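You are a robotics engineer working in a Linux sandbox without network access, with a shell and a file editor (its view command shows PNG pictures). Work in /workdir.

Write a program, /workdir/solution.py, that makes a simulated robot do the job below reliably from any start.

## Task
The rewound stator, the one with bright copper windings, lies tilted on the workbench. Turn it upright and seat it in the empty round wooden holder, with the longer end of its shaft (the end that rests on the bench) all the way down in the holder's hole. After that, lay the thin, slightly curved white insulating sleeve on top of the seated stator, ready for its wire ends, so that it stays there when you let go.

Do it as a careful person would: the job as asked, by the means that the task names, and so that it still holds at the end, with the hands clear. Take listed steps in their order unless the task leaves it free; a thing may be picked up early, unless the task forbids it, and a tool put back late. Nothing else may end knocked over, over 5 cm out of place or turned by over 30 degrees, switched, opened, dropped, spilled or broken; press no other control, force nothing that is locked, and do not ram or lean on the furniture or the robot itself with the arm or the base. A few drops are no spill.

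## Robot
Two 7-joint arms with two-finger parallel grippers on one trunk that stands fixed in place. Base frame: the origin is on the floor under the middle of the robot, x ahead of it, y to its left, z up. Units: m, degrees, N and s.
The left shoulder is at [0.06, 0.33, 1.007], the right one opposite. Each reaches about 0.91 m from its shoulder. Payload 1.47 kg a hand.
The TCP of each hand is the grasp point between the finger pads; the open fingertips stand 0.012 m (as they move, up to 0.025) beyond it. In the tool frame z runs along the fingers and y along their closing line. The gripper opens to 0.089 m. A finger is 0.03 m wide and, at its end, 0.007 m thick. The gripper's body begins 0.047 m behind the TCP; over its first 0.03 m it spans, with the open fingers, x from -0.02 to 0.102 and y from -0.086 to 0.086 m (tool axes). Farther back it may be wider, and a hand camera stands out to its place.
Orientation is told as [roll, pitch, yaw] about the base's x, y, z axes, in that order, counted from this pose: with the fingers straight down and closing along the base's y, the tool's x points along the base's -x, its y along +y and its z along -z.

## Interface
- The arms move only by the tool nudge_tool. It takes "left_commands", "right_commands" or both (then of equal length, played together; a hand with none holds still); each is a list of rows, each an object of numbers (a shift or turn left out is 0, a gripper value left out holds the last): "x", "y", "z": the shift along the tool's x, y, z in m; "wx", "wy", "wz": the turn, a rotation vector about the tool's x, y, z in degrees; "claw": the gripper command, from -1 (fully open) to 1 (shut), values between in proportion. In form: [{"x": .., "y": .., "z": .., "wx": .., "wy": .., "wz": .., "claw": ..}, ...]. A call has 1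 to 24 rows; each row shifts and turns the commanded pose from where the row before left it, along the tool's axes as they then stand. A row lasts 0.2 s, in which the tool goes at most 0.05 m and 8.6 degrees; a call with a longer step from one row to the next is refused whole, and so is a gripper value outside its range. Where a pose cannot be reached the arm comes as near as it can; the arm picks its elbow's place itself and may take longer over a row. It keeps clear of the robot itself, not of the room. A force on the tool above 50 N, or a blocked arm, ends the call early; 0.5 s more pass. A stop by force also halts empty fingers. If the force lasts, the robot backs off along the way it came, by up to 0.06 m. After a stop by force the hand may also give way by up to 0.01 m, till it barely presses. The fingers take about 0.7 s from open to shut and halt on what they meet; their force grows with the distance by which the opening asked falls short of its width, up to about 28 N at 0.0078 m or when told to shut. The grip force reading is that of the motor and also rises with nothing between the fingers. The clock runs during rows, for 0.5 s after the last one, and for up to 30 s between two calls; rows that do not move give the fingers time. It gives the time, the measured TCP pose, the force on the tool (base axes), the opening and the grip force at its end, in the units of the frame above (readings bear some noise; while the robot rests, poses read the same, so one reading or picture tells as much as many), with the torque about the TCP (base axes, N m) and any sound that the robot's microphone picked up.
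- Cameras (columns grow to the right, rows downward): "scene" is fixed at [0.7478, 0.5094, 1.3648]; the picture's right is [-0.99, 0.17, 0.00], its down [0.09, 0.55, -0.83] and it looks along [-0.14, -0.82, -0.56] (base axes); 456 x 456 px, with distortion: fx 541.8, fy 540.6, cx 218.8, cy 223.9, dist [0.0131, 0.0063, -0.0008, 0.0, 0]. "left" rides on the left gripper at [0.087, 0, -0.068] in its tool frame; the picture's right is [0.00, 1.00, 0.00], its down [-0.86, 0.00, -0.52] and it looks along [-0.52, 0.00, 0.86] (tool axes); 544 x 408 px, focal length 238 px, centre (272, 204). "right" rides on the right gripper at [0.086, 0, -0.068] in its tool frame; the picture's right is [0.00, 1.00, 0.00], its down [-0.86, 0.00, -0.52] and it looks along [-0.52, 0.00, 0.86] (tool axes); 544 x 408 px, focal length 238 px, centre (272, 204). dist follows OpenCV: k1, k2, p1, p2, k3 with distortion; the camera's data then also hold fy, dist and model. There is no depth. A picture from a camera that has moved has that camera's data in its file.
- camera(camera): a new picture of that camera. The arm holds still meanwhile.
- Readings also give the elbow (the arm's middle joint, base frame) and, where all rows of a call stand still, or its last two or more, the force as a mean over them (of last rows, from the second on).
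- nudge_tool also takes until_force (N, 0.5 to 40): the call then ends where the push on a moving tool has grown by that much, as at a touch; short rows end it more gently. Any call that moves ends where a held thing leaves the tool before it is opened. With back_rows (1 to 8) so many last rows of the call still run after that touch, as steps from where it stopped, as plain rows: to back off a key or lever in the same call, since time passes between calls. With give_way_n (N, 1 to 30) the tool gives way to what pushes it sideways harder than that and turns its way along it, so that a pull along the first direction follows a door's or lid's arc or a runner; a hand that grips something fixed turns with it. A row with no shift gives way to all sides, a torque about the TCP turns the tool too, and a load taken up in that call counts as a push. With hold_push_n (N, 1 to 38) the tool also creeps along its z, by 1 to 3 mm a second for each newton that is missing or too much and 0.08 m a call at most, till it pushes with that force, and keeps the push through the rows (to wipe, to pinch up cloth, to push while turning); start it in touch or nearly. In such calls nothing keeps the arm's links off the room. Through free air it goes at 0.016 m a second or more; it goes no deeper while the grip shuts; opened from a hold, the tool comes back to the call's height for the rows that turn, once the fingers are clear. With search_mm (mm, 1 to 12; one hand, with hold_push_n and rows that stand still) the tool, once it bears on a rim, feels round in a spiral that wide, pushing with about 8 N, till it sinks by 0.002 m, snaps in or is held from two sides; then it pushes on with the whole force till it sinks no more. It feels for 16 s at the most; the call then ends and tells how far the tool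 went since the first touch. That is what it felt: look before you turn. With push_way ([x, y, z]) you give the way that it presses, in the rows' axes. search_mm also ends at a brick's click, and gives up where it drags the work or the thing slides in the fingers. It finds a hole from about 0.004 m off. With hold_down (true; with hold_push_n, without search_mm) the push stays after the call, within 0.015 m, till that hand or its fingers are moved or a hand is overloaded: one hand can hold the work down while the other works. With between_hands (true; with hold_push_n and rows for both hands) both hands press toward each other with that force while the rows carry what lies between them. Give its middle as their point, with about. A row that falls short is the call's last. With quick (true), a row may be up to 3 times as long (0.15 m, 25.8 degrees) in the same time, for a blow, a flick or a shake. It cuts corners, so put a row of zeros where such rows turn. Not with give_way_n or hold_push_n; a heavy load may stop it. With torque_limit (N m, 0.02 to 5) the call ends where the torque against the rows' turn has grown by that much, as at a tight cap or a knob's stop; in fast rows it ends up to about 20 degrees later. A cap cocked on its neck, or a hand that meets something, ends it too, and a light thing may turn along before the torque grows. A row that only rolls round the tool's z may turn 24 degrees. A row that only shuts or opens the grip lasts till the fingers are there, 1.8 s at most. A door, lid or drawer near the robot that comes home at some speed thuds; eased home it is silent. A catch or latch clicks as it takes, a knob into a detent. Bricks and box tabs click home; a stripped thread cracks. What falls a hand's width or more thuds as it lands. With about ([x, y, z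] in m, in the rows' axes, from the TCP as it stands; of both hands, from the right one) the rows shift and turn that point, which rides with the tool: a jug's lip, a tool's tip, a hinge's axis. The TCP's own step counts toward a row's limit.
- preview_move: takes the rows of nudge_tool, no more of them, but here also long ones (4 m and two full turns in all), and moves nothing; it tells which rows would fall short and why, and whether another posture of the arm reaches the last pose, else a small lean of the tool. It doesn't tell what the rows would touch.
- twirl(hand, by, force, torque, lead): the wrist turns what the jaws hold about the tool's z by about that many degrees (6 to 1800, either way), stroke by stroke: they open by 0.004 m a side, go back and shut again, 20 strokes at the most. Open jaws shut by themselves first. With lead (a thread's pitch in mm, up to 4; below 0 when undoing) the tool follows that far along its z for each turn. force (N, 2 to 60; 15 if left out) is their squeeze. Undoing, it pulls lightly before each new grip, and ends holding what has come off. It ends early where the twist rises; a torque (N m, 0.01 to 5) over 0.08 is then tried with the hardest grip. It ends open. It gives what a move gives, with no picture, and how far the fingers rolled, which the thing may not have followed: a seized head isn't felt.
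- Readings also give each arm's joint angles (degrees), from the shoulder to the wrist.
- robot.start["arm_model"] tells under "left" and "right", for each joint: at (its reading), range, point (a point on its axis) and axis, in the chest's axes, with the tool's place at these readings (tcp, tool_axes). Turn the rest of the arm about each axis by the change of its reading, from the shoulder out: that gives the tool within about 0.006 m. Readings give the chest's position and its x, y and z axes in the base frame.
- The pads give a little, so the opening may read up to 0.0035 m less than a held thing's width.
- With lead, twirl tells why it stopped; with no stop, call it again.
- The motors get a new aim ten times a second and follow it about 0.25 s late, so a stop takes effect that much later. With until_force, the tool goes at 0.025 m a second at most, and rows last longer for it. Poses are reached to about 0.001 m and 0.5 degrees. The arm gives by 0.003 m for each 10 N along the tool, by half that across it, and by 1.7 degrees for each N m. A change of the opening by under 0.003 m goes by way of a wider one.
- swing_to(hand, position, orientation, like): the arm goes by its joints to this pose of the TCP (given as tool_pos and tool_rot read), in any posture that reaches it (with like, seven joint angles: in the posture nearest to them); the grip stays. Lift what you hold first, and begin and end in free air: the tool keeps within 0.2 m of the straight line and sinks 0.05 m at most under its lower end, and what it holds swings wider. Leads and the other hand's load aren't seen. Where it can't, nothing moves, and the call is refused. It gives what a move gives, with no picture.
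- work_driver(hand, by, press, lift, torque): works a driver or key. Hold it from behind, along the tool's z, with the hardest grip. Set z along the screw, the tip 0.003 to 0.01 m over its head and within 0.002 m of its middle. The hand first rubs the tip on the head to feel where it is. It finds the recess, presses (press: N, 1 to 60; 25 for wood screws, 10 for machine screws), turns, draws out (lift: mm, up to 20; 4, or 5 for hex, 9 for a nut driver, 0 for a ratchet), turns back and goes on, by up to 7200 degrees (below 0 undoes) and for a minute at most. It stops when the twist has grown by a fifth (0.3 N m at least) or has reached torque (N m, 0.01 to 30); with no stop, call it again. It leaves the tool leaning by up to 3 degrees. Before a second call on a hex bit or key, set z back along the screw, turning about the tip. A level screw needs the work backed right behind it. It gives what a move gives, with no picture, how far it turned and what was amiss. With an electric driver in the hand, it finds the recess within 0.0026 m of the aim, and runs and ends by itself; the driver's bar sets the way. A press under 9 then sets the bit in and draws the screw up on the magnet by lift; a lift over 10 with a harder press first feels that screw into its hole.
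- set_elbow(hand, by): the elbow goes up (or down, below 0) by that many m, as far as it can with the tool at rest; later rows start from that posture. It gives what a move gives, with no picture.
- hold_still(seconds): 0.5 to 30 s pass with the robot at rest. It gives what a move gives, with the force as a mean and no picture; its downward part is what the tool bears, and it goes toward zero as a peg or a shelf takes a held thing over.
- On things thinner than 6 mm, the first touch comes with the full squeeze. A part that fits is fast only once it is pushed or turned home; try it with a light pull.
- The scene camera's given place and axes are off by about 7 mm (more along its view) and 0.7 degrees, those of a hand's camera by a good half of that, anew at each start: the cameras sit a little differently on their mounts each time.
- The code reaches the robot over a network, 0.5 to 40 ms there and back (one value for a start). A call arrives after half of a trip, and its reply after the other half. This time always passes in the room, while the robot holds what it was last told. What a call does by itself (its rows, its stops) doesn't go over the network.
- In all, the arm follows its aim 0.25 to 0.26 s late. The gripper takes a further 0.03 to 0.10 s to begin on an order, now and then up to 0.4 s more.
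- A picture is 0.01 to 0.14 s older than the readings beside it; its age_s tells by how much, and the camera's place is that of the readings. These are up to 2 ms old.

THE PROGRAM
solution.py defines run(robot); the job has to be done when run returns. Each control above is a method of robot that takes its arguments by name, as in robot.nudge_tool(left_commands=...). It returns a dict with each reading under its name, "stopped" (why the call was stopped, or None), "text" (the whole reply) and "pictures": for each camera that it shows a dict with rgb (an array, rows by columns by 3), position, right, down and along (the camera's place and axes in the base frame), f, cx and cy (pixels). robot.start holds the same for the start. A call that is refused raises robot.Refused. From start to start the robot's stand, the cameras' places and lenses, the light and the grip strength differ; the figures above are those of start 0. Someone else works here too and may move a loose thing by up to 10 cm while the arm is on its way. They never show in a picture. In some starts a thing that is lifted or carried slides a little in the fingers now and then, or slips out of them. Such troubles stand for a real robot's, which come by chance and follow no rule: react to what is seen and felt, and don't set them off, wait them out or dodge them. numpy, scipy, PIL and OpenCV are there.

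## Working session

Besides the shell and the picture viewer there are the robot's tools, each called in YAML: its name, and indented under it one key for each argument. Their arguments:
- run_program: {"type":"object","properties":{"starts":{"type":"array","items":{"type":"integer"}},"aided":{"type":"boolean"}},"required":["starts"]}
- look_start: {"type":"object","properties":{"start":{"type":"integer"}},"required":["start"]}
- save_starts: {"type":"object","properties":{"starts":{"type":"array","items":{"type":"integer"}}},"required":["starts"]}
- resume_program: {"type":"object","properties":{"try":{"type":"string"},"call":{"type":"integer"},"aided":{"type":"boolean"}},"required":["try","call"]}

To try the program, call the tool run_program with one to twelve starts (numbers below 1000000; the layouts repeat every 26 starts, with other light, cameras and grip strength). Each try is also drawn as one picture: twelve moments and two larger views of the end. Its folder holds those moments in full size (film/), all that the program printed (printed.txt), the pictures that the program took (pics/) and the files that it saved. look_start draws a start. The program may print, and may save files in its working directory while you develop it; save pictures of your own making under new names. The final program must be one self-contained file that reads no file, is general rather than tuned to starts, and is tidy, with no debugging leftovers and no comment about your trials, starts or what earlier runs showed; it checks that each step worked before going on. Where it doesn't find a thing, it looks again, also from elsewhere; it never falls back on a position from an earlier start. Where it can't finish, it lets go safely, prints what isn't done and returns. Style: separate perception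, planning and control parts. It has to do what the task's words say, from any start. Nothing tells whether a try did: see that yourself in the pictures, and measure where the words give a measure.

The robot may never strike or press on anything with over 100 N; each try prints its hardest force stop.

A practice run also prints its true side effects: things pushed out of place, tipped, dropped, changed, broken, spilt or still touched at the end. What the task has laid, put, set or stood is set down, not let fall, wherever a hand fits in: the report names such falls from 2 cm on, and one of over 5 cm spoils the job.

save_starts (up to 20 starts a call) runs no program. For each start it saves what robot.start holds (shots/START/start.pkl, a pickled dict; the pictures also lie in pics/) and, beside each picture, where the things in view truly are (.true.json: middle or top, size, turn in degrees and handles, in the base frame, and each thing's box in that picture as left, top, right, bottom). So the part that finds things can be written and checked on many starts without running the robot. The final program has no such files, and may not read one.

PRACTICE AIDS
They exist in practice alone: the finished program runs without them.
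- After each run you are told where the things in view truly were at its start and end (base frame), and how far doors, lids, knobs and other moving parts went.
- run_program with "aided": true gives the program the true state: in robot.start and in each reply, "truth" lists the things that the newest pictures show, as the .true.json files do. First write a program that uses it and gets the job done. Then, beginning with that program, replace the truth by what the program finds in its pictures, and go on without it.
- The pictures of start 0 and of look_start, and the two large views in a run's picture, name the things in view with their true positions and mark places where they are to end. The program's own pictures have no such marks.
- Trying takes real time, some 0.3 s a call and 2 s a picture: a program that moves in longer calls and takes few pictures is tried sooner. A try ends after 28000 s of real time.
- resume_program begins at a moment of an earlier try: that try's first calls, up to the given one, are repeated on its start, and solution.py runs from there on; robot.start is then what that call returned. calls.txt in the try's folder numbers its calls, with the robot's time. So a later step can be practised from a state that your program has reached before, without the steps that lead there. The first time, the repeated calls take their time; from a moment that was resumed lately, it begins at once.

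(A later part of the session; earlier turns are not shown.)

```bash
cd /workdir; cat src/b_perception.py
```

```text
# ======================================================================================
# Perception: from pictures to the places of the bench, holder, stator and sleeve
# ======================================================================================

WORK_AREA = ((0.40, 1.05), (-0.65, 0.45))  # the x and y ranges that are searched

# Colours as (log red/green, log green/blue, log brightness): usual value and spread.
MATERIALS = {"copper": ((0.60, 0.31, 4.4), (0.12, 0.11, 0.6)),
             "iron": ((0.16, 0.12, 4.5), (0.07, 0.08, 0.5)),
             "steel": ((0.18, 0.07, 4.5), (0.11, 0.10, 0.8)),
             "wood": ((0.23, 0.39, 5.05), (0.06, 0.08, 0.35)),
             "shade": ((0.40, 0.60, 3.5), (0.25, 0.40, 0.55))}

# Where a camera's own open fingers stand in its picture: right half, in focal lengths.
OWN_FINGER = np.array([[0, 0.66], [0.30, 0.66], [0.32, 0.11], [0.52, 0.11], [0.89, 0.48],
                       [1.15, 0.64], [1.15, 0.9], [0, 0.9]])
OWN_FINGER_MIDDLE = np.array([[0.48, 0.28], [0.56, 0.36], [0.76, 0.68], [0.60, 0.68]])


def colours(rgb, blur=1.0):
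    red, green, blue = np.log(cv2.GaussianBlur(rgb.astype(np.float32), (0, 0), blur) + 6).transpose(2, 0, 1)
    return np.dstack([red - green, green - blue, (red + green + blue) / 3])


def mirrored_mask(picture, polygon):
    mask = np.zeros(picture["rgb"].shape[:2], np.uint8)
    for side in (-1, 1):
        corners = polygon * [side, 1] * picture["f"] + [picture["cx"], picture["cy"]]
        cv2.fillPoly(mask, [corners.astype(np.int32)], 1)
    return mask


def sample(image, pixels):
    """The image's values at these pixels; zero outside it."""
    rows = pixels.reshape(-1, pixels.shape[-2], 2).astype(np.float32)
    values = [cv2.remap(image, rows[i:i + 30000], None, cv2.INTER_LINEAR) for i in range(0, len(rows), 30000)]
    return np.concatenate(values).reshape(pixels.shape[:-1] + image.shape[2:])


class Camera:
    """A hand camera's own errors: how it sits on its mount, and its colour cast."""

    def __init__(self, picture):
        self.mount = np.zeros(6)  # a shift and a turn, in the camera's axes
        grey = colours(picture["rgb"])[mirrored_mask(picture, OWN_FINGER_MIDDLE) > 0]
        self.cast = np.clip(np.median(grey, 0), -0.15, 0.15) * np.float32([1, 1, 0])


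class View:
    """One picture of a hand camera, with the geometry and the maps derived from it."""

    def __init__(self, picture, camera):
        self.rgb, self.camera, self.focal = picture["rgb"], camera, picture["f"]
        self.centre = np.array([picture["cx"], picture["cy"]]) - 0.5
        self.free = 1 - mirrored_mask(picture, OWN_FINGER).astype(np.float32)
        axes = np.array([picture["right"], picture["down"], picture["along"]]).T
        self.given = Pose(np.array(picture["position"]), Rotation.from_matrix(axes).as_matrix())
        self.apply_mount()

    def apply_mount(self):
        shift, twist = np.split(self.camera.mount, 2)
        self.place = self.given.place + self.given.axes @ shift
        self.axes = self.given.axes @ Rotation.from_rotvec(twist, degrees=True).as_matrix()

    def project(self, points):
        local = (points - self.place) @ self.axes
        return self.centre + self.focal * local[..., :2] / np.maximum(local[..., 2:], 1e-3)

    def rays(self, pixels):
        return np.c_[(pixels - self.centre) / self.focal, np.ones(len(pixels))] @ self.axes.T

    @cached_property
    def likeness(self):
        """For each material, how much each pixel looks like it (0 to 1)."""
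        colour = colours(self.rgb) - self.camera.cast
        maps = {name: np.exp(-0.5 * norm((colour - usual) / spread) ** 2).astype(np.float32)
                for name, (usual, spread) in MATERIALS.items()}
        detail = colour[..., 2] - cv2.GaussianBlur(colour[..., 2], (0, 0), 2.5)
        roughness = cv2.GaussianBlur(detail ** 2, (0, 0), 2.5)
        maps["copper"] *= roughness / (roughness + 0.04 ** 2)
        maps["not wood"] = 1 - maps["wood"]
        return maps

    @cached_property
    def logs(self):
        """The log of the weakest colour, which is high on white things, and of green."""
        image = np.log(cv2.GaussianBlur(self.rgb.astype(np.float32), (0, 0), 0.6) + 20)
        return {"white": image.min(2), "green": image[..., 1].copy()}

    @cached_property
    def gradients(self):
        """The slopes of lightness and of two colour differences, along columns and rows."""
        mix = np.float32([[0.3, 0.5, 0.2], [1.0, -1.0, 0.0], [0.3, 0.3, -0.6]])
        image = cv2.GaussianBlur(self.rgb.astype(np.float32) @ mix.T, (0, 0), 0.6)
        return [cv2.Scharr(image, -1, dx, 1 - dx, scale=1 / 32) for dx in (1, 0)]

    @cached_property
    def keypoints(self):
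        sift = cv2.SIFT_create(2000, contrastThreshold=0.015, enable_precise_upscale=True)
        grey = cv2.cvtColor(self.rgb, cv2.COLOR_RGB2GRAY)
        found, looks = sift.detectAndCompute(grey, self.free.astype(np.uint8))
        if not found:
            return np.zeros((0, 2)), np.zeros((0, 128), np.float32)
        small = np.array([k.size < 9 for k in found])
        return np.array([k.pt for k in found])[small], np.sqrt(looks / looks.sum(1, keepdims=True))[small]


# ---- Calibration and the bench ----

def epipolar_gaps(a, b, in_a, in_b):
    """By how many pixels the rays of matched points miss each other."""
    ray_a, ray_b, baseline = a.rays(in_a), b.rays(in_b), b.place - a.place
    line_a, line_b = np.cross(baseline, ray_b), np.cross(baseline, ray_a)
    scale = np.hypot(norm(line_a @ a.axes[:, :2]), norm(line_b @ b.axes[:, :2]))
    return a.focal * np.sum(ray_a * line_a, -1) / (scale + 1e-12)


def match_views(views):
    """(view, view, pixels, pixels) for each pair of views that share keypoints."""
    pairs = []
    for a, b in combinations(views, 2):
        (in_a, looks_a), (in_b, looks_b) = a.keypoints, b.keypoints
        if min(len(in_a), len(in_b)) < 2 or norm(a.place - b.place) < 0.03:
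            continue
        normals = unit(np.cross(b.place - a.place, a.rays(in_a)))
        possible = np.abs(normals @ b.rays(in_b).T) * b.focal < 15
        distances = np.where(possible, 2 - 2 * looks_a @ looks_b.T, 2.0)
        best, second = np.partition(distances, 1, axis=1)[:, :2].T
        in_b = in_b[distances.argmin(1)]
        good = (best < 0.55 * second) & (best < 0.25)
        if good.sum() >= 10:
            pairs.append((a, b, in_a[good], in_b[good]))
    return pairs


def calibrate(views):
    """Find each camera's mount error from matched points, and return those points."""
    pairs = match_views(views)
    if not pairs:
        raise Trouble("the pictures share nothing to calibrate the cameras on")
    cameras = list(dict.fromkeys(view.camera for view in views))
    usual = np.repeat([0.004, 0.4], 3)

    def residuals(errors):
        for camera, error in zip(cameras, errors.reshape(-1, 6)):
            camera.mount = error * usual
        for view in views:
            view.apply_mount()
        return np.concatenate([epipolar_gaps(*pair) for pair in pairs] + [0.3 * errors])

    errors = np.concatenate([camera.mount / usual for camera in cameras])
    for tolerance in (3.0, 1.0, 0.4):
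        errors = least_squares(residuals, errors, loss="cauchy", f_scale=tolerance, ftol=1e-5).x
    residuals(errors)
    return np.concatenate([triangulate(*pair) for pair in pairs])


def triangulate(a, b, in_a, in_b):
    ray_a, ray_b = a.rays(in_a), b.rays(in_b)
    across = np.cross(ray_a, ray_b)
    reach = np.sum(np.cross(b.place - a.place, ray_b) * across, -1) / (norm(across) ** 2 + 1e-12)
    good = (np.abs(epipolar_gaps(a, b, in_a, in_b)) < 0.6) & (norm(across) > 0.15) & (reach > 0)
    return (a.place + reach[:, None] * ray_a)[good]


def bench_level(points):
    """The height at which most of the points in the work area lie."""
    (x0, x1), (y0, y1) = WORK_AREA
    heights = points[np.all((points > [x0, y0, 0.4]) & (points < [x1, y1, 1.0]), 1), 2]
    if len(heights) < 30:
        raise Trouble("no bench is in view")
    near = np.abs(heights[:, None] - heights) < 0.003
    return np.median(heights[near[near.sum(1).argmax()]])


# ---- Turned parts: a coarse search by colour, then a fit of the outline ----

def grid(xs, ys, height):
    return np.stack(np.broadcast_arrays(xs[None, :], ys[:, None], height), -1)


def peaks(field, count, apart):
    """The indices of the highest values that lie some cells apart."""
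    field, found = field.copy(), []
    for _ in range(count):
        row, column = np.unravel_index(field.argmax(), field.shape)
        found.append((row, column))
        field[max(row - apart, 0):row + apart + 1, max(column - apart, 0):column + apart + 1] = -np.inf
    return found


def likely_places(views, material, height, count=5):
    """Places at this height around which all views show much of a material."""
    places = grid(*(np.arange(low, high, 0.005) for low, high in WORK_AREA), height)
    seen = np.array([sample(view.free, view.project(places)) for view in views])
    like = np.array([sample(view.likeness[material], view.project(places)) for view in views])
    field = cv2.GaussianBlur((seen * like).sum(0) / (seen.sum(0) + 0.5), (0, 0), 4)
    return np.array([places[index] for index in peaks(field, count, 10)])


def colour_match(part, stances, views):
    """How well the views show the part's colours at each of many stances (0 to 1)."""
    like, seen = np.zeros((2, len(part.patches), len(stances.foot)))
    for view in views:
        axes = frame(stances.axis, view.place - stances.foot)
        eye = (view.place - stances.foot)[:, None] @ axes
        for i, (material, points) in enumerate(part.patches):
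            pixels = view.project(stances.foot[:, None] + points @ axes.transpose(0, 2, 1))
            weight = sample(view.free, pixels) * ~part.hides(points, eye)
            like[i] += np.sum(weight * sample(view.likeness[material], pixels), 1)
            seen[i] += np.sum(weight, 1)
    return np.exp(np.log(like / (seen + 1) + 0.01).mean(0))


def best_by_colour(part, stances, views):
    scores = colour_match(part, stances, views)
    best = scores.argmax()
    return Stance(stances.foot[best], stances.axis[best]), scores[best]


EDGE_STEP = 0.25
EDGE_OFFSETS = np.arange(-16, 16.1, EDGE_STEP)  # pixels across an outline


def edge_profiles(part, heights, stance_of, values, steps, view):
    """The edge strength across each outline point, and how each value shifts that point."""
    def pixels(points, at):
        foot, axis = stance_of(at)
        return view.project(foot + points @ frame(axis, view.place - foot).T)

    foot, axis = stance_of(values)
    eye = (view.place - foot) @ frame(axis, view.place - foot)
    points, tangents = part.outline(eye, 2 * norm(eye) / view.focal)
    at = pixels(points, values)
    along = unit(pixels(points + 1e-4 * tangents, values) - at)
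    across = along[:, ::-1] * [1, -1]
    shifts = [np.sum((pixels(points, values + 0.1 * step) - at) * across, 1) * 10 for step in np.diag(steps)]
    lines = at[:, None] + EDGE_OFFSETS[:, None] * across[:, None]
    slopes = np.stack([sample(image, lines) for image in view.gradients], -1)
    strong, skew = (norm(np.einsum("pocd,pd->poc", slopes, way)) for way in (across, along))
    strength = np.maximum(strong - 0.5 * skew, 0)
    strength /= cv2.dilate(strength, np.ones((1, 13))) + 3.0
    seen = (sample(view.free, at) > 0.5) & (points[:, 2] >= heights[0]) & (points[:, 2] <= heights[1])
    return strength[seen], np.array(shifts).T[seen]


def climb(score, count, tries=1200):
    """The values, each of about unit size, that score best, by a narrowing random search."""
    chance, best = np.random.default_rng(0), np.zeros(count)
    for width in 0.5 ** np.arange(6):
        values = best + width * chance.normal(size=(tries, count))
        scores = score(values)
        best = values[scores.argmax()]
    return best, scores.max()


def fit_outline(part, stance_of, spread, views, heights=(-1.0, 1.0)):
    """Lay the part's outline on the views' edges; returns the stance and its support (0 to 1).

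    stance_of maps a few values, zero at the first guess, to a stance; spread tells how
    far off each may be. Only the outline between the given heights of the part is used.
    """
    def support_of(tries):
        columns = np.rint((tries @ shifts.T - EDGE_OFFSETS[0]) / EDGE_STEP).astype(int)
        return profiles[np.arange(len(profiles)), np.clip(columns, 0, len(EDGE_OFFSETS) - 1)].mean(1)

    values = np.zeros(len(spread))
    for steps in np.outer([1.0, 0.35, 0.12], spread):
        found = [edge_profiles(part, heights, stance_of, values, steps, view) for view in views]
        profiles, shifts = (np.concatenate(arrays) for arrays in zip(*found))
        if len(profiles) < 30:
            return stance_of(values), 0.0
        best, support = climb(support_of, len(spread))
        values = values + best * steps
    return stance_of(values), support


def nearby(places, reach, step):
    offsets = np.arange(-reach, reach + step / 2, step)
    return (places[:, None] + grid(offsets, offsets, 0.0).reshape(-1, 3)).reshape(-1, 3)


def find_holder(views, level):
    """The empty holder's stance, or None."""
    feet = nearby(likely_places(views, "wood", level + BASE.high, 8), 0.024, 0.003) - BASE.high * UP
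    guess, score = best_by_colour(HOLDER, Stance(feet, np.tile(UP, (len(feet), 1))), views)
    if DEBUG: print('holder', round(score, 2), end=' ')
    return refit_holder(guess, views) if score > 0.3 else None


def refit_holder(guess, views):
    """The holder's stance close to a guess, or None; one view cannot tell its height."""
    spread = [0.003, 0.003, 0.002 * (len(views) > 1)]
    stance, support = fit_outline(HOLDER, lambda v: Stance(guess.foot + v, UP), spread, views)
    if DEBUG: print('holderfit', round(support, 2), end=' ')
    return stance if support > 0.5 else None


def find_seated(views, level):
    """The stance of the stator if it stands upright, taken to be at the height of its seat, or None."""
    places = likely_places(views, "copper", level + HOLE.low + WINDINGS.high, 3)
    feet = nearby(places, 0.042, 0.003) - WINDINGS.high * UP
    guess, score = best_by_colour(STATOR, Stance(feet, np.tile(UP, (len(feet), 1))), views)
    stance, support = fit_outline(STATOR, lambda v: Stance(guess.foot + v, UP), [0.002, 0.002, 0.0], views)
    if DEBUG: print('seated', round(score, 2), round(support, 2), end=' ')
    return stance if score > 0.3 and support > 0.35 else None


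def holder_shows_under(stator, views):
    """Whether the holder's wooden base shows beneath the upright stator."""
    points, like, seen = rings([0.034, 0.042, 0.050], [BASE.high - HOLE.low], 36), 0.0, 1.0
    for view in views:
        pixels = view.project(stator.foot + points)
        weight = sample(view.free, pixels) * ~STATOR.hides(points, view.place - stator.foot)
        like, seen = like + weight @ sample(view.likeness["wood"], pixels), seen + weight.sum()
    if DEBUG: print('wood', round(like / seen, 2), end=' ')
    return like / seen > 0.12


def gap_under(seated, side_view):
    """How far the upright stator stands above the height of its seat, as seen from the side."""
    fits = [fit_outline(STATOR, lambda v: Stance(seated.foot + gap * UP + v, UP), [0.0005, 0.0005, 0.003],
                        [side_view], (CORE.low - 0.002, SHAFT.high)) for gap in np.arange(0, 0.04, 0.008)]
    stance, _ = max(fits, key=lambda fit: fit[1])
    if DEBUG: print('gap', round((stance.foot[2] - seated.foot[2]) * 1000, 1), [round(float(s), 2) for f, s in fits], end=' ')
    return stance.foot[2] - seated.foot[2]


def tilted_stances(places, level, tilts, props=(0.0,)):
    """Stators with their cores over these places, at these tilts, on the bench or on props."""
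    feet, axes = [], []
    for tilt, prop in product(tilts, props):
        cores = places * [1, 1, 0] + (level + prop - lowest_corner(tilt)[1]) * UP
        for axis in direction(np.arange(0, 360, 15 if tilt > 5 else 360), tilt):
            feet.append(cores - CORE_MIDDLE * axis)
            axes.append(np.tile(axis, (len(places), 1)))
    return Stance(np.concatenate(feet), np.concatenate(axes))


def fit_loose(guess, views, propped=False):
    """Fit the loose stator near a guess; returns the stance, its support and its colour match."""
    def stance_of(v):
        axis = direction(heading_of(guess.axis) + v[3], tilt_of(guess) + v[4])
        return Stance(core_of(guess) + v[:3] - CORE_MIDDLE * axis, axis)

    depth = (0.004 if propped else 0.002) * (len(views) > 1)
    stance, support = fit_outline(STATOR, stance_of, [0.003, 0.003, depth, 5.0, 4.0 * propped], views)
    return stance, support, colour_match(STATOR, Stance(stance.foot[None], stance.axis[None]), views)[0]


def find_stator(views, level):
    """The stance of the stator resting on the bench in any way, or propped on something low, or None."""
    places = nearby(likely_places(views, "copper", level + 0.05, 3), 0.032, 0.008)
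    rough, score = best_by_colour(STATOR, tilted_stances(places, level, RESTING_TILTS), views)
    if DEBUG: print('stator', round(score, 2), end=' ')
    if score < 0.2:
        return None
    families = [([tilt], (0.0,)) for tilt in RESTING_TILTS]
    families += [(tilts, (0.0, BASE.high, 0.024)) for tilts in ((0.1, 12, 24), (35, 45, 56), (68, 80), (100, 115, 130))]
    fits = []
    for tilts, props in families:
        guess, propped = rough, len(props) > 1
        for reach, step in ((0.016, 0.008), (0.004, 0.004)):
            guess, _ = best_by_colour(STATOR, tilted_stances(nearby(core_of(guess)[None], reach, step), level, tilts, props), views)
        stance, support, colour = fit_loose(guess, views, propped)
        fits.append((support + 0.4 * colour - 0.05 * propped, stance))
    if DEBUG: print('fits', [(round(tilt_of(s)), round(100 * f)) for f, s in fits], end=' ')
    score, stance = max(fits, key=lambda fit: fit[0])
    return stance if score > 0.45 else None


def still_there(stator, view):
    """Whether a view shows the stator where it is thought to be."""
    seen, support, colour = fit_loose(stator, [view])
    shift = norm(seen.foot - stator.foot + GRIP_HEIGHT * (seen.axis - stator.axis))
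    if DEBUG: print('still', round(support, 2), round(colour, 2), round(shift * 1000, 1), end=' ')
    return support + 0.4 * colour > 0.45 and shift < 0.005


def find_held(guess, tool, view, lowest=0.0):
    """The held stator's stance, or None. It can only slide and swing between the pads.

    Below the height lowest, the shaft is taken to be out of sight.
    """
    def moved(stance, pivot, slide, shift, swing):
        axis = turn(tool.axes[:, 1], swing) @ stance.axis
        side = np.cross(tool.axes[:, 1], stance.axis)
        return Stance(stance.foot + (pivot - slide) * stance.axis + shift * side - pivot * axis, axis)

    fits = []
    for slide, swing in product((0.0, 0.007, 0.014), (-7, 0, 7)):
        start = moved(guess, GRIP_HEIGHT, slide, 0.0, swing)
        fits.append(fit_outline(STATOR, lambda v: moved(start, CORE_MIDDLE, *v), [0.002, 0.002, 2.0],
                                [view], (lowest, COLLAR.high - 0.003)))
    stance, support = max(fits, key=lambda fit: fit[1])
    if DEBUG: print('held', round(support, 2), round(max([0]+[f[1] for f in fits if norm(f[0].foot - stance.foot) > 0.004]), 2), end=' ')
    return stance if support > 0.3 else None


# ---- Thin things: the sleeve and the wire ends ----

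def ridge(views, channel, points, side):
    """By how much a channel is brighter at these points than on both sides, and the views' count."""
    total = seen = 0
    for view in views:
        middle, left, right = (sample(view.logs[channel], view.project(points + k * side)) for k in (0, 1, -1))
        free = np.minimum(*(sample(view.free, view.project(points + k * side)) for k in (1, -1))) > 0.99
        total, seen = total + free * np.clip(middle - np.maximum(left, right), 0, 1), seen + free
    return total / (seen + 0.3)


def sleeve_match(sleeves, views):
    """How clearly each sleeve shows as a white line of the right length."""
    points, left = sleeve_line(sleeves, np.r_[np.linspace(-0.95, 0.95, 12), -1.15, 1.15])
    line = np.sqrt(ridge(views, "white", points, 2.2 * SLEEVE_RADIUS * left))
    body, beyond = line[..., :-2], line[..., -2:]
    return body.mean(-1) - 0.5 * body.std(-1) - 0.25 * beyond.mean(-1)


def find_sleeve(views, height, around=None, reach=0.12):
    """The sleeve whose middle line lies at about this height, or None."""
    area = WORK_AREA if around is None else around[:2, None] + [-reach, reach]
    places = grid(*(np.arange(low, high, 0.002) for low, high in area), height)
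    thin = np.max([ridge(views, "white", places, 2.2 * SLEEVE_RADIUS * direction(h)) for h in (0, 60, 120)], 0)
    places = places.reshape(-1, 3)[np.argsort(thin, None)[-1500:]]
    index, heading, bow = np.array(list(product(range(len(places)), range(0, 180, 9), (-1, 1)))).T
    best = sleeve_match(Sleeve(places[index], heading, bow * SLEEVE_BOW), views).argmax()

    def varied(v):
        return Sleeve(places[index[best]] + v[..., :3] * [0.002, 0.002, 0.001 * (len(views) > 1)],
                      heading[best] + 4 * v[..., 3], bow[best] * SLEEVE_BOW + 0.001 * v[..., 4])

    values, score = climb(lambda v: sleeve_match(varied(v), views), 5, 500)
    if DEBUG: print('sleeve', round(score, 2), end=' ')
    return varied(values) if score > 0.5 else None


def wire_evidence(view, stator):
    """For each whole degree of heading round the upright stator, how much a wire shows there."""
    outward, steps = direction(np.arange(360)), np.arange(-14, 15)
    radii = WIRE_RADIUS + np.arange(-0.006, 0.0061, 0.0004)
    points = stator.foot + WIRE_HEIGHT * UP + radii[:, None, None] * outward
    line = np.minimum(ridge([view], "green", points, 0.002 * outward), 0.25)
    runs = np.array([[np.roll(line, (round(slope * k), k), (0, 1)) for k in steps] for slope in (-0.3, -0.15, 0, 0.15, 0.3)])
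    return np.maximum(runs.mean(1) - runs.std(1), 0).max((0, 1)) ** 2 + 1e-6
```

```bash
cd /workdir; cat src/c_planning.py src/d_control.py
```

```text
# ======================================================================================
# Planning: postures, viewpoints, grasps and paths
# ======================================================================================

FINGERS_DOWN = np.diag([-1.0, 1.0, -1.0])  # the tool's axes at zero roll, pitch and yaw
CAMERA_PLACE, CAMERA_SIGHT = np.array([0.086, 0.0, -0.068]), unit([-0.517, 0.0, 0.856])
FULL_OPENING, FINGERTIP, FINGER_HALF_WIDTH = 0.089, 0.0245, 0.015


class Kinematics:
    """One arm's joints, as the robot describes them at the start."""

    def __init__(self, start, hand):
        model = start["arm_model"][hand]
        chest, chest_axes = np.array(start["chest position"]), np.array(start["chest axes"])
        self.zero, self.limits = np.array(model["at"]), np.array(model["range"])
        self.points, self.axes = chest + model["point"] @ chest_axes, unit(model["axis"] @ chest_axes)
        self.tool = Pose(chest + model["tcp"] @ chest_axes, (model["tool_axes"] @ chest_axes).T)
        self.shoulder = self.points[1]
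        self.easy = np.array([20.0, 25.0, 0.0, 100.0, 0.0, 0.0, 0.0])  # elbow up, wrist straight

    def outward(self, place):
        """The heading from the shoulder to a place."""
        return heading_of(place - self.shoulder)

    def drawn_up(self, pose, height):
        """The pose taken up to this height at least, and inwards so that it stays in reach."""
        rise = max(0.0, height - pose.place[2])
        return Pose(pose.place + rise * (UP - 0.3 * direction(self.outward(pose.place))), pose.axes)

    def forward(self, joints):
        """The tool's pose, and a point on each joint's axis and that axis."""
        turns = Rotation.from_rotvec(self.axes * (joints - self.zero)[:, None], degrees=True).as_matrix()
        rotation, shift, points, axes = np.eye(3), np.zeros(3), [], []
        for point, axis, own in zip(self.points, self.axes, turns):
            points.append(rotation @ point + shift)
            axes.append(rotation @ axis)
            rotation = rotation @ own
            shift = points[-1] - rotation @ point
        return Pose(rotation @ self.tool.place + shift, rotation @ self.tool.axes), np.array(points), np.array(axes)

    def solve(self, pose, joints=None):
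        """Joint angles for a pose, kept clear of the limits and near the easy posture, or None."""
        joints = self.easy if joints is None else joints
        for step in range(40):
            tool, points, axes = self.forward(joints)
            error = np.r_[pose.place - tool.place, 0.25 * np.radians(turn_vector(pose.axes @ tool.axes.T))]
            if step > 6 and norm(error) < 5e-4:
                return joints
            jacobian = np.vstack([np.cross(axes, tool.place - points).T, 0.25 * axes.T])
            inverse = jacobian.T @ np.linalg.inv(jacobian @ jacobian.T + 2e-4 * np.eye(6))
            relax = (np.eye(7) - inverse @ jacobian) @ (self.easy - joints) * (0.3 if step < 6 else 0.0)
            change = np.degrees(inverse @ error) + relax
            joints = np.clip(joints + change * min(1, 25 / (np.abs(change).max() + 1e-9)), *(self.limits + [6, -6]).T)
        return None

    def strain(self, poses):
        """How awkward it is to pass through these poses in turn; infinite where one is out of reach."""
        joints, worst = None, 0.0
        for pose in poses:
            joints = self.solve(pose, joints)
            if joints is None:
                return np.inf
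            stretch = max(0.0, 50 - joints[3]) / 20
            worst = max(worst, np.sum(((joints - self.easy) / [150, 150, 150, 200, 90, 90, 130]) ** 2) + stretch ** 2)
        return worst


def raised(pose, height):
    return Pose(pose.place + height * UP, pose.axes)


def leaning(heading, lean, spin=0.0):
    """Tool axes with the fingers leaning from straight down towards a heading.

    Without spin, the camera is on the far side and the fingers close across the heading.
    """
    return turn(UP, heading) @ turn(Y, -lean) @ turn(UP, 180 + spin) @ FINGERS_DOWN


def viewpoint(target, axes, distance):
    """The tool pose at which the camera looks at a target from this distance."""
    return Pose(target - axes @ (distance * CAMERA_SIGHT + CAMERA_PLACE), axes)


def hand_boxes(opening):
    """The fingers, the gripper's body, its camera and the wrist, as pairs of corners in tool axes."""
    gap, half = opening / 2, FINGER_HALF_WIDTH
    finger = np.array([[(-half, gap, -0.012), (half, gap + 0.011, FINGERTIP)],
                       [(-half, gap, -0.047), (half, gap + 0.024, -0.012)]])
    body = [[(-0.02, -0.086, -0.077), (0.03, 0.086, -0.047)],
            [(0.03, -0.025, -0.090), (0.102, 0.025, -0.047)],
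            [(-0.045, -0.045, -0.250), (0.045, 0.045, -0.077)]]
    return np.sort(np.concatenate([finger, finger * [1, -1, 1], body]), axis=1)


def clearance(pose, opening, points):
    """The distance from the hand to the nearest of these points."""
    boxes, local = hand_boxes(opening), ((points - pose.place) @ pose.axes)[:, None]
    return norm(local - np.clip(local, boxes[:, 0], boxes[:, 1])).min(initial=1.0)


def lowest(pose, opening):
    """The height of the hand's lowest corner."""
    return pose.place[2] + (hand_boxes(opening) * pose.axes[2]).min(1).sum(1).min()


def bulk_penalty(pose, level):
    """A cost for bringing the hand's bulky parts down among the things on the bench."""
    bottom = pose.place[2] + (hand_boxes(FULL_OPENING)[4:] * pose.axes[2]).min(1).sum(1).min()
    return max(0.0, level + 0.10 - bottom) / 0.06


def cheapest(options, failure):
    """The plan of the cheapest (cost, plan) option."""
    cost, plan = min(options, key=lambda option: option[0], default=(np.inf, None))
    if not np.isfinite(cost):
        raise Trouble(failure)
    return plan


def working_heading(arm, place):
    """The way in which the fingers point while they hold the stator over a place."""
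    return arm.outward(place) + 8


def plan_lookout(arm, target, heading, other_hand):
    """A pose from which to see a target from about this heading, clear of the other hand's poses."""
    corners = [np.where(choice, *box) for box in hand_boxes(FULL_OPENING) for choice in product((0, 1), repeat=3)]
    busy = np.array([pose.place + corners @ pose.axes.T for pose in other_hand]).reshape(-1, 3)
    options = []
    for aside, tilt, roll, distance in product((-20, -8, 0, 10), (58, 50), (-120, -90, -60), np.arange(0.29, 0.55, 0.04)):
        back = direction(heading + aside, tilt)
        axes = frame(-back, UP) @ turn(UP, roll) @ turn(Y, angle_between(CAMERA_SIGHT, UP) - 10)
        pose = Pose(target + distance * back - axes @ CAMERA_PLACE, axes)
        if lowest(pose, FULL_OPENING) > target[2] + 0.045 and clearance(pose, FULL_OPENING, busy) > 0.025:
            options.append((arm.strain([pose]) + abs(aside) / 100 + abs(tilt - 58) / 25 + 6 * distance, pose))
    return cheapest(options, "the holder cannot be watched from the side")


# ---- The stator ----

Hold = namedtuple("Hold", "foot axis")  # the held stator's stance in tool axes
StatorPlan = namedtuple("StatorPlan", "approach grasp path poses")  # path: (stance, tool axes) steps
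APPROACH_OPENING = 0.05


def hold_of(tool, stance):
    """The pads centre the shaft between them and square it to their closing line."""
    flat = [1, 0, 1]
    return Hold((stance.foot - tool.place) @ tool.axes * flat, unit(stance.axis @ tool.axes * flat))


def held_stance(tool, hold):
    return Stance(tool.place + tool.axes @ hold.foot, tool.axes @ hold.axis)


def tool_for(hold, stance, axes):
    """The tool pose, near the given axes, that brings the held stator to a stance."""
    axes = turn_onto(axes @ hold.axis, stance.axis) @ axes
    return Pose(stance.foot - axes @ hold.foot, axes)


def shaft_grasp(stator, roll, slant):
    """A grasp of the shaft's short end: slant is 0 end on and 90 from the side, roll 0 from above."""
    axes = frame(-stator.axis, turn(stator.axis, roll) @ -UP) @ turn(Y, slant)
    cosine, sine, _ = direction(slant)
    corner = (FINGERTIP - 0.007) * max(cosine, 0) + FINGER_HALF_WIDTH * sine
    return Pose(stator.foot + (COLLAR.high + 0.001 + corner) * stator.axis - 0.007 * axes[:, 2], axes)


def uprighting(stator, axes, heading, holder):
    """The path that stands the stator up on its tip and leaves the tool facing a heading.

    The tip stays on the bench while the stator leans far, as the pads cannot bear that torque.
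    """
    tilt, hinge = tilt_of(stator), np.cross(stator.axis, UP)
    yaw = wrap(heading + 90 - heading_of(turn(hinge, tilt) @ -axes[:, 1]))
    under_core = CORE_MIDDLE * 0.85 * stator.axis * [1, 1, 0]
    if min(norm((stator.foot + k * under_core - holder.foot)[:2]) for k in (0.5, 1)) < BASE.radius + 0.012:
        under_core = np.zeros(3)
    path = []
    for share in np.linspace(0, 1, 21):
        rotation = turn(UP, yaw * share ** 2) @ turn(hinge, tilt * share)
        late = max(0.0, share - 0.4) / 0.6
        sink = SHAFT.radius * (np.sin(np.radians(tilt)) - np.sin(np.radians(tilt * (1 - share))))
        foot = stator.foot + late ** 2 * under_core + (0.010 * late - sink) * UP
        path.append((Stance(foot, rotation @ stator.axis), rotation @ axes))
    return path


def plan_stator(arm, stator, holder, heading):
    """The best way to take the lying stator, stand it up and bring it to the holder."""
    if tilt_of(stator) > 78:
        raise Trouble("the stator lies on the short end of its shaft")
    level, options = holder.foot[2], []
    solid, stand = STATOR.surface(stator), HOLDER.surface(holder)
    for roll, slant in product(range(-180, 180, 20), (84, 72, 60, 45, 30, 12)):
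        grasp = shaft_grasp(stator, roll, slant)
        approach = Pose(grasp.place - 0.055 * grasp.axes[:, 2], grasp.axes)
        if grasp.axes[2, 2] > -0.2 or clearance(grasp, APPROACH_OPENING, solid) < 0.004:
            continue
        hold, path = hold_of(grasp, stator), uprighting(stator, grasp.axes, heading, holder)
        poses = [approach] + [tool_for(hold, *step) for step in path[::4]]
        if min(min(lowest(p, APPROACH_OPENING) - level, clearance(p, APPROACH_OPENING, stand)) for p in poses) < 0.006:
            continue
        poses += [tool_for(hold, Stance(holder.foot + height * UP, UP), path[-1][1]) for height in (0.07, 0.0)]
        swing = angle_between(grasp.axes[:, 1], poses[-1].axes[:, 1])
        cost = arm.strain(poses) + max(bulk_penalty(p, level) for p in poses) + swing / 120 + (84 - slant) / 40
        options.append((cost, StatorPlan(approach, grasp, path, poses)))
    return cheapest(options, "the stator lies where the hand cannot take it")


# ---- The sleeve ----

Pinch = namedtuple("Pinch", "pose pitch opening")
NARROW_OPENING, RELEASE_OPENING = 0.008, 0.011


def pinch_pose(arm, point, along, pitch, bank):
    """Fingertips astride a line at a point, pitched along the line and banked outwards across it."""
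    side = np.sign(wrap(arm.outward(point) - along))
    axes = turn(direction(along), side * bank) @ leaning(along, pitch)
    low_corner = -FINGER_HALF_WIDTH * min(0.8, pitch / 25)
    return Pose(point - axes @ [low_corner, 0, FINGERTIP], axes)


def plan_pick(arm, sleeve, stator):
    """How to pinch the sleeve's middle. Fingers set askew turn it into line as they shut."""
    point, options = sleeve.middle - SLEEVE_RADIUS * UP, []
    solid = np.concatenate([STATOR.surface(stator), HOLDER.surface(holder_under(stator))])
    solid = solid[solid[:, 2] > point[2] + 0.005]
    for flip, skew, pitch, bank in product((0, 180), range(-60, 61, 20), (0, 12, 24, 36), (0, 4, 8, 12)):
        pose = pinch_pose(arm, point, sleeve.heading + flip + skew, pitch, bank)
        opening = 0.018 + abs(skew) * 0.0002
        if pose.axes[:, 2] @ direction(arm.outward(point)) < -0.2:
            continue
        if min(clearance(raised(pose, height), opening, solid) for height in (0.0, 0.03)) > 0.006:
            cost = arm.strain([raised(pose, 0.03), raised(pose, -0.005)])
            cost += (bank / 11) ** 2 + (pitch / 45) ** 2 + (skew / 45) ** 2
            options.append((cost, Pinch(pose, pitch, opening)))
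    return cheapest(options, "the sleeve lies where the hand cannot take it")


def carrying_pose(arm, pose, stator):
    """The pose lifted straight up over the stator's top, and leant outwards if the reach needs it."""
    place = np.r_[pose.place[:2], stator.foot[2] + SHAFT.high + FINGERTIP + 0.008]
    lifted = {lean: Pose(place, turn(direction(arm.outward(place) - 90), lean) @ pose.axes) for lean in (0, 6, 12, 20)}
    return cheapest([(arm.strain([high]) + lean / 40, high) for lean, high in lifted.items()],
                    "the sleeve cannot be lifted over the stator")


def plan_laying(arm, pinch, stator, wires):
    """The pose that lays the held sleeve along the windings, clear of the shaft and the wire ends."""
    start, solid, options = carrying_pose(arm, pinch.pose, stator), STATOR.surface(stator), []
    shaft = solid[solid[:, 2] > stator.foot[2] + WINDINGS.high + 0.002]
    for heading, side, bank, tip in product(range(0, 360, 15), (-90, 90), (0, 7, 14), (-8, 0, 8)):
        point = stator.foot + WINDINGS.high * UP + 0.028 * direction(heading)
        pose = pinch_pose(arm, point, heading + side, max(0, pinch.pitch + tip), bank)
        swing = turn_vector(pose.axes @ start.axes.T)
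        if norm(swing) < 150 and clearance(pose, RELEASE_OPENING, shaft) > 0.003:
            halfway = Pose((start.place + pose.place) / 2, turn(swing + 1e-9, norm(swing) / 2) @ start.axes)
            crowding = wires[np.arange(heading - 50, heading + 51) % 360].mean() / wires.mean()
            cost = arm.strain([halfway, raised(pose, 0.02)]) + 1.5 * crowding
            options.append((cost + norm(swing) / 400 + (bank / 25) ** 2 + (tip / 15) ** 2, pose))
    return cheapest(options, "the top of the stator is out of reach")


# ======================================================================================
# Control: moving the arms and the fingers
# ======================================================================================

ROWS_PER_CALL = 24


class Arm:
    """One arm, with its gripper and its camera."""

    def __init__(self, robot, hand):
        self.robot, self.hand, self.reply = robot, hand, robot.start
        self.model = Kinematics(robot.start, hand)
        self.camera = Camera(robot.start["pictures"][hand])

    def reading(self, name):
        return np.array(self.reply[f"{self.hand}_{name}"], float)

    @property
    def pose(self):
        axes = Rotation.from_euler("xyz", self.reading("tool_rot"), degrees=True).as_matrix() @ FINGERS_DOWN
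        return Pose(self.reading("tool_pos"), axes)

    @property
    def opening(self):
        return float(self.reading("grip_width"))

    def is_at(self, pose, tolerance=0.003):
        here = self.pose
        return norm(pose.place - here.place) < tolerance and norm(turn_vector(pose.axes @ here.axes.T)) < 2

    def look(self):
        return View(self.robot.camera(camera=self.hand)["pictures"][self.hand], self.camera)

    def play(self, rows, **options):
        """Play the rows; returns why the arm stopped early, or None."""
        for first in range(0, len(rows), ROWS_PER_CALL):
            commands = {f"{self.hand}_commands": rows[first:first + ROWS_PER_CALL]}
            self.reply = self.robot.nudge_tool(**commands, **options)
            if self.reply["stopped"]:
                return self.reply["stopped"]
        return None

    def rest(self, rows=2):
        """Let the arm settle and renew its readings."""
        self.play([{}] * rows)

    def grip(self, opening):
        self.play([{"claw": float(np.clip(1 - 2 * opening / FULL_OPENING, -1, 1))}])

    def rows_through(self, poses, step):
        rows, last = [], self.pose
        for pose in poses:
            shift, twist = pose.place - last.place, turn_vector(last.axes.T @ pose.axes)
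            count = int(max(norm(shift) / step, norm(twist) / 7.0)) + 1
            for i in range(count):
                axes = last.axes @ Rotation.from_rotvec(twist * i / count, degrees=True).as_matrix()
                values = np.r_[shift @ axes, twist] / count
                rows.append(dict(zip(("x", "y", "z", "wx", "wy", "wz"), values.tolist())))
            last = pose
        return rows

    def move(self, *poses, step=0.03, until_force=None):
        """Go straight through the poses; returns why the arm stopped early, or None."""
        options = {"until_force": until_force} if until_force else {}
        return self.play(self.rows_through(poses, step) + [{}], **options)

    def reach(self, pose, tolerance=0.001, **options):
        """Go straight to a pose through free air, and correct what is left."""
        for _ in range(3):
            if self.move(pose, **options):
                raise Trouble(f"the {self.hand} hand was stopped on its way")
            if self.is_at(pose, tolerance):
                return
        if not self.is_at(pose):
            raise Trouble(f"the {self.hand} hand fell short of its aim")

    def feel_down(self, depth, step, force):
        """Go straight down, by this depth at most; returns whether something was met."""
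        return bool(self.move(raised(self.pose, -depth), step=step, until_force=force))

    def rise_to(self, height):
        """Draw the hand up, and a little towards the shoulder, if it is below this height."""
        here = self.pose
        if here.place[2] < height - 0.005:
            self.move(self.model.drawn_up(here, height))

    def travel(self, pose, height):
        """Go to a pose, crossing over at this height at least, and take an easy posture."""
        self.rise_to(height)
        over = self.model.drawn_up(pose, height)
        joints = self.model.solve(over)
        if joints is None:
            raise Trouble(f"a pose is out of the {self.hand} arm's reach")
        angles = Rotation.from_matrix(over.axes @ FINGERS_DOWN).as_euler("xyz", degrees=True)
        try:
            self.reply = self.robot.swing_to(hand=self.hand, position=over.place.tolist(),
                                             orientation=angles.tolist(), like=joints.tolist())
        except self.robot.Refused as refusal:
            raise Trouble(f"the {self.hand} arm finds no way to a pose") from refusal
        self.reach(pose, 0.003)
```

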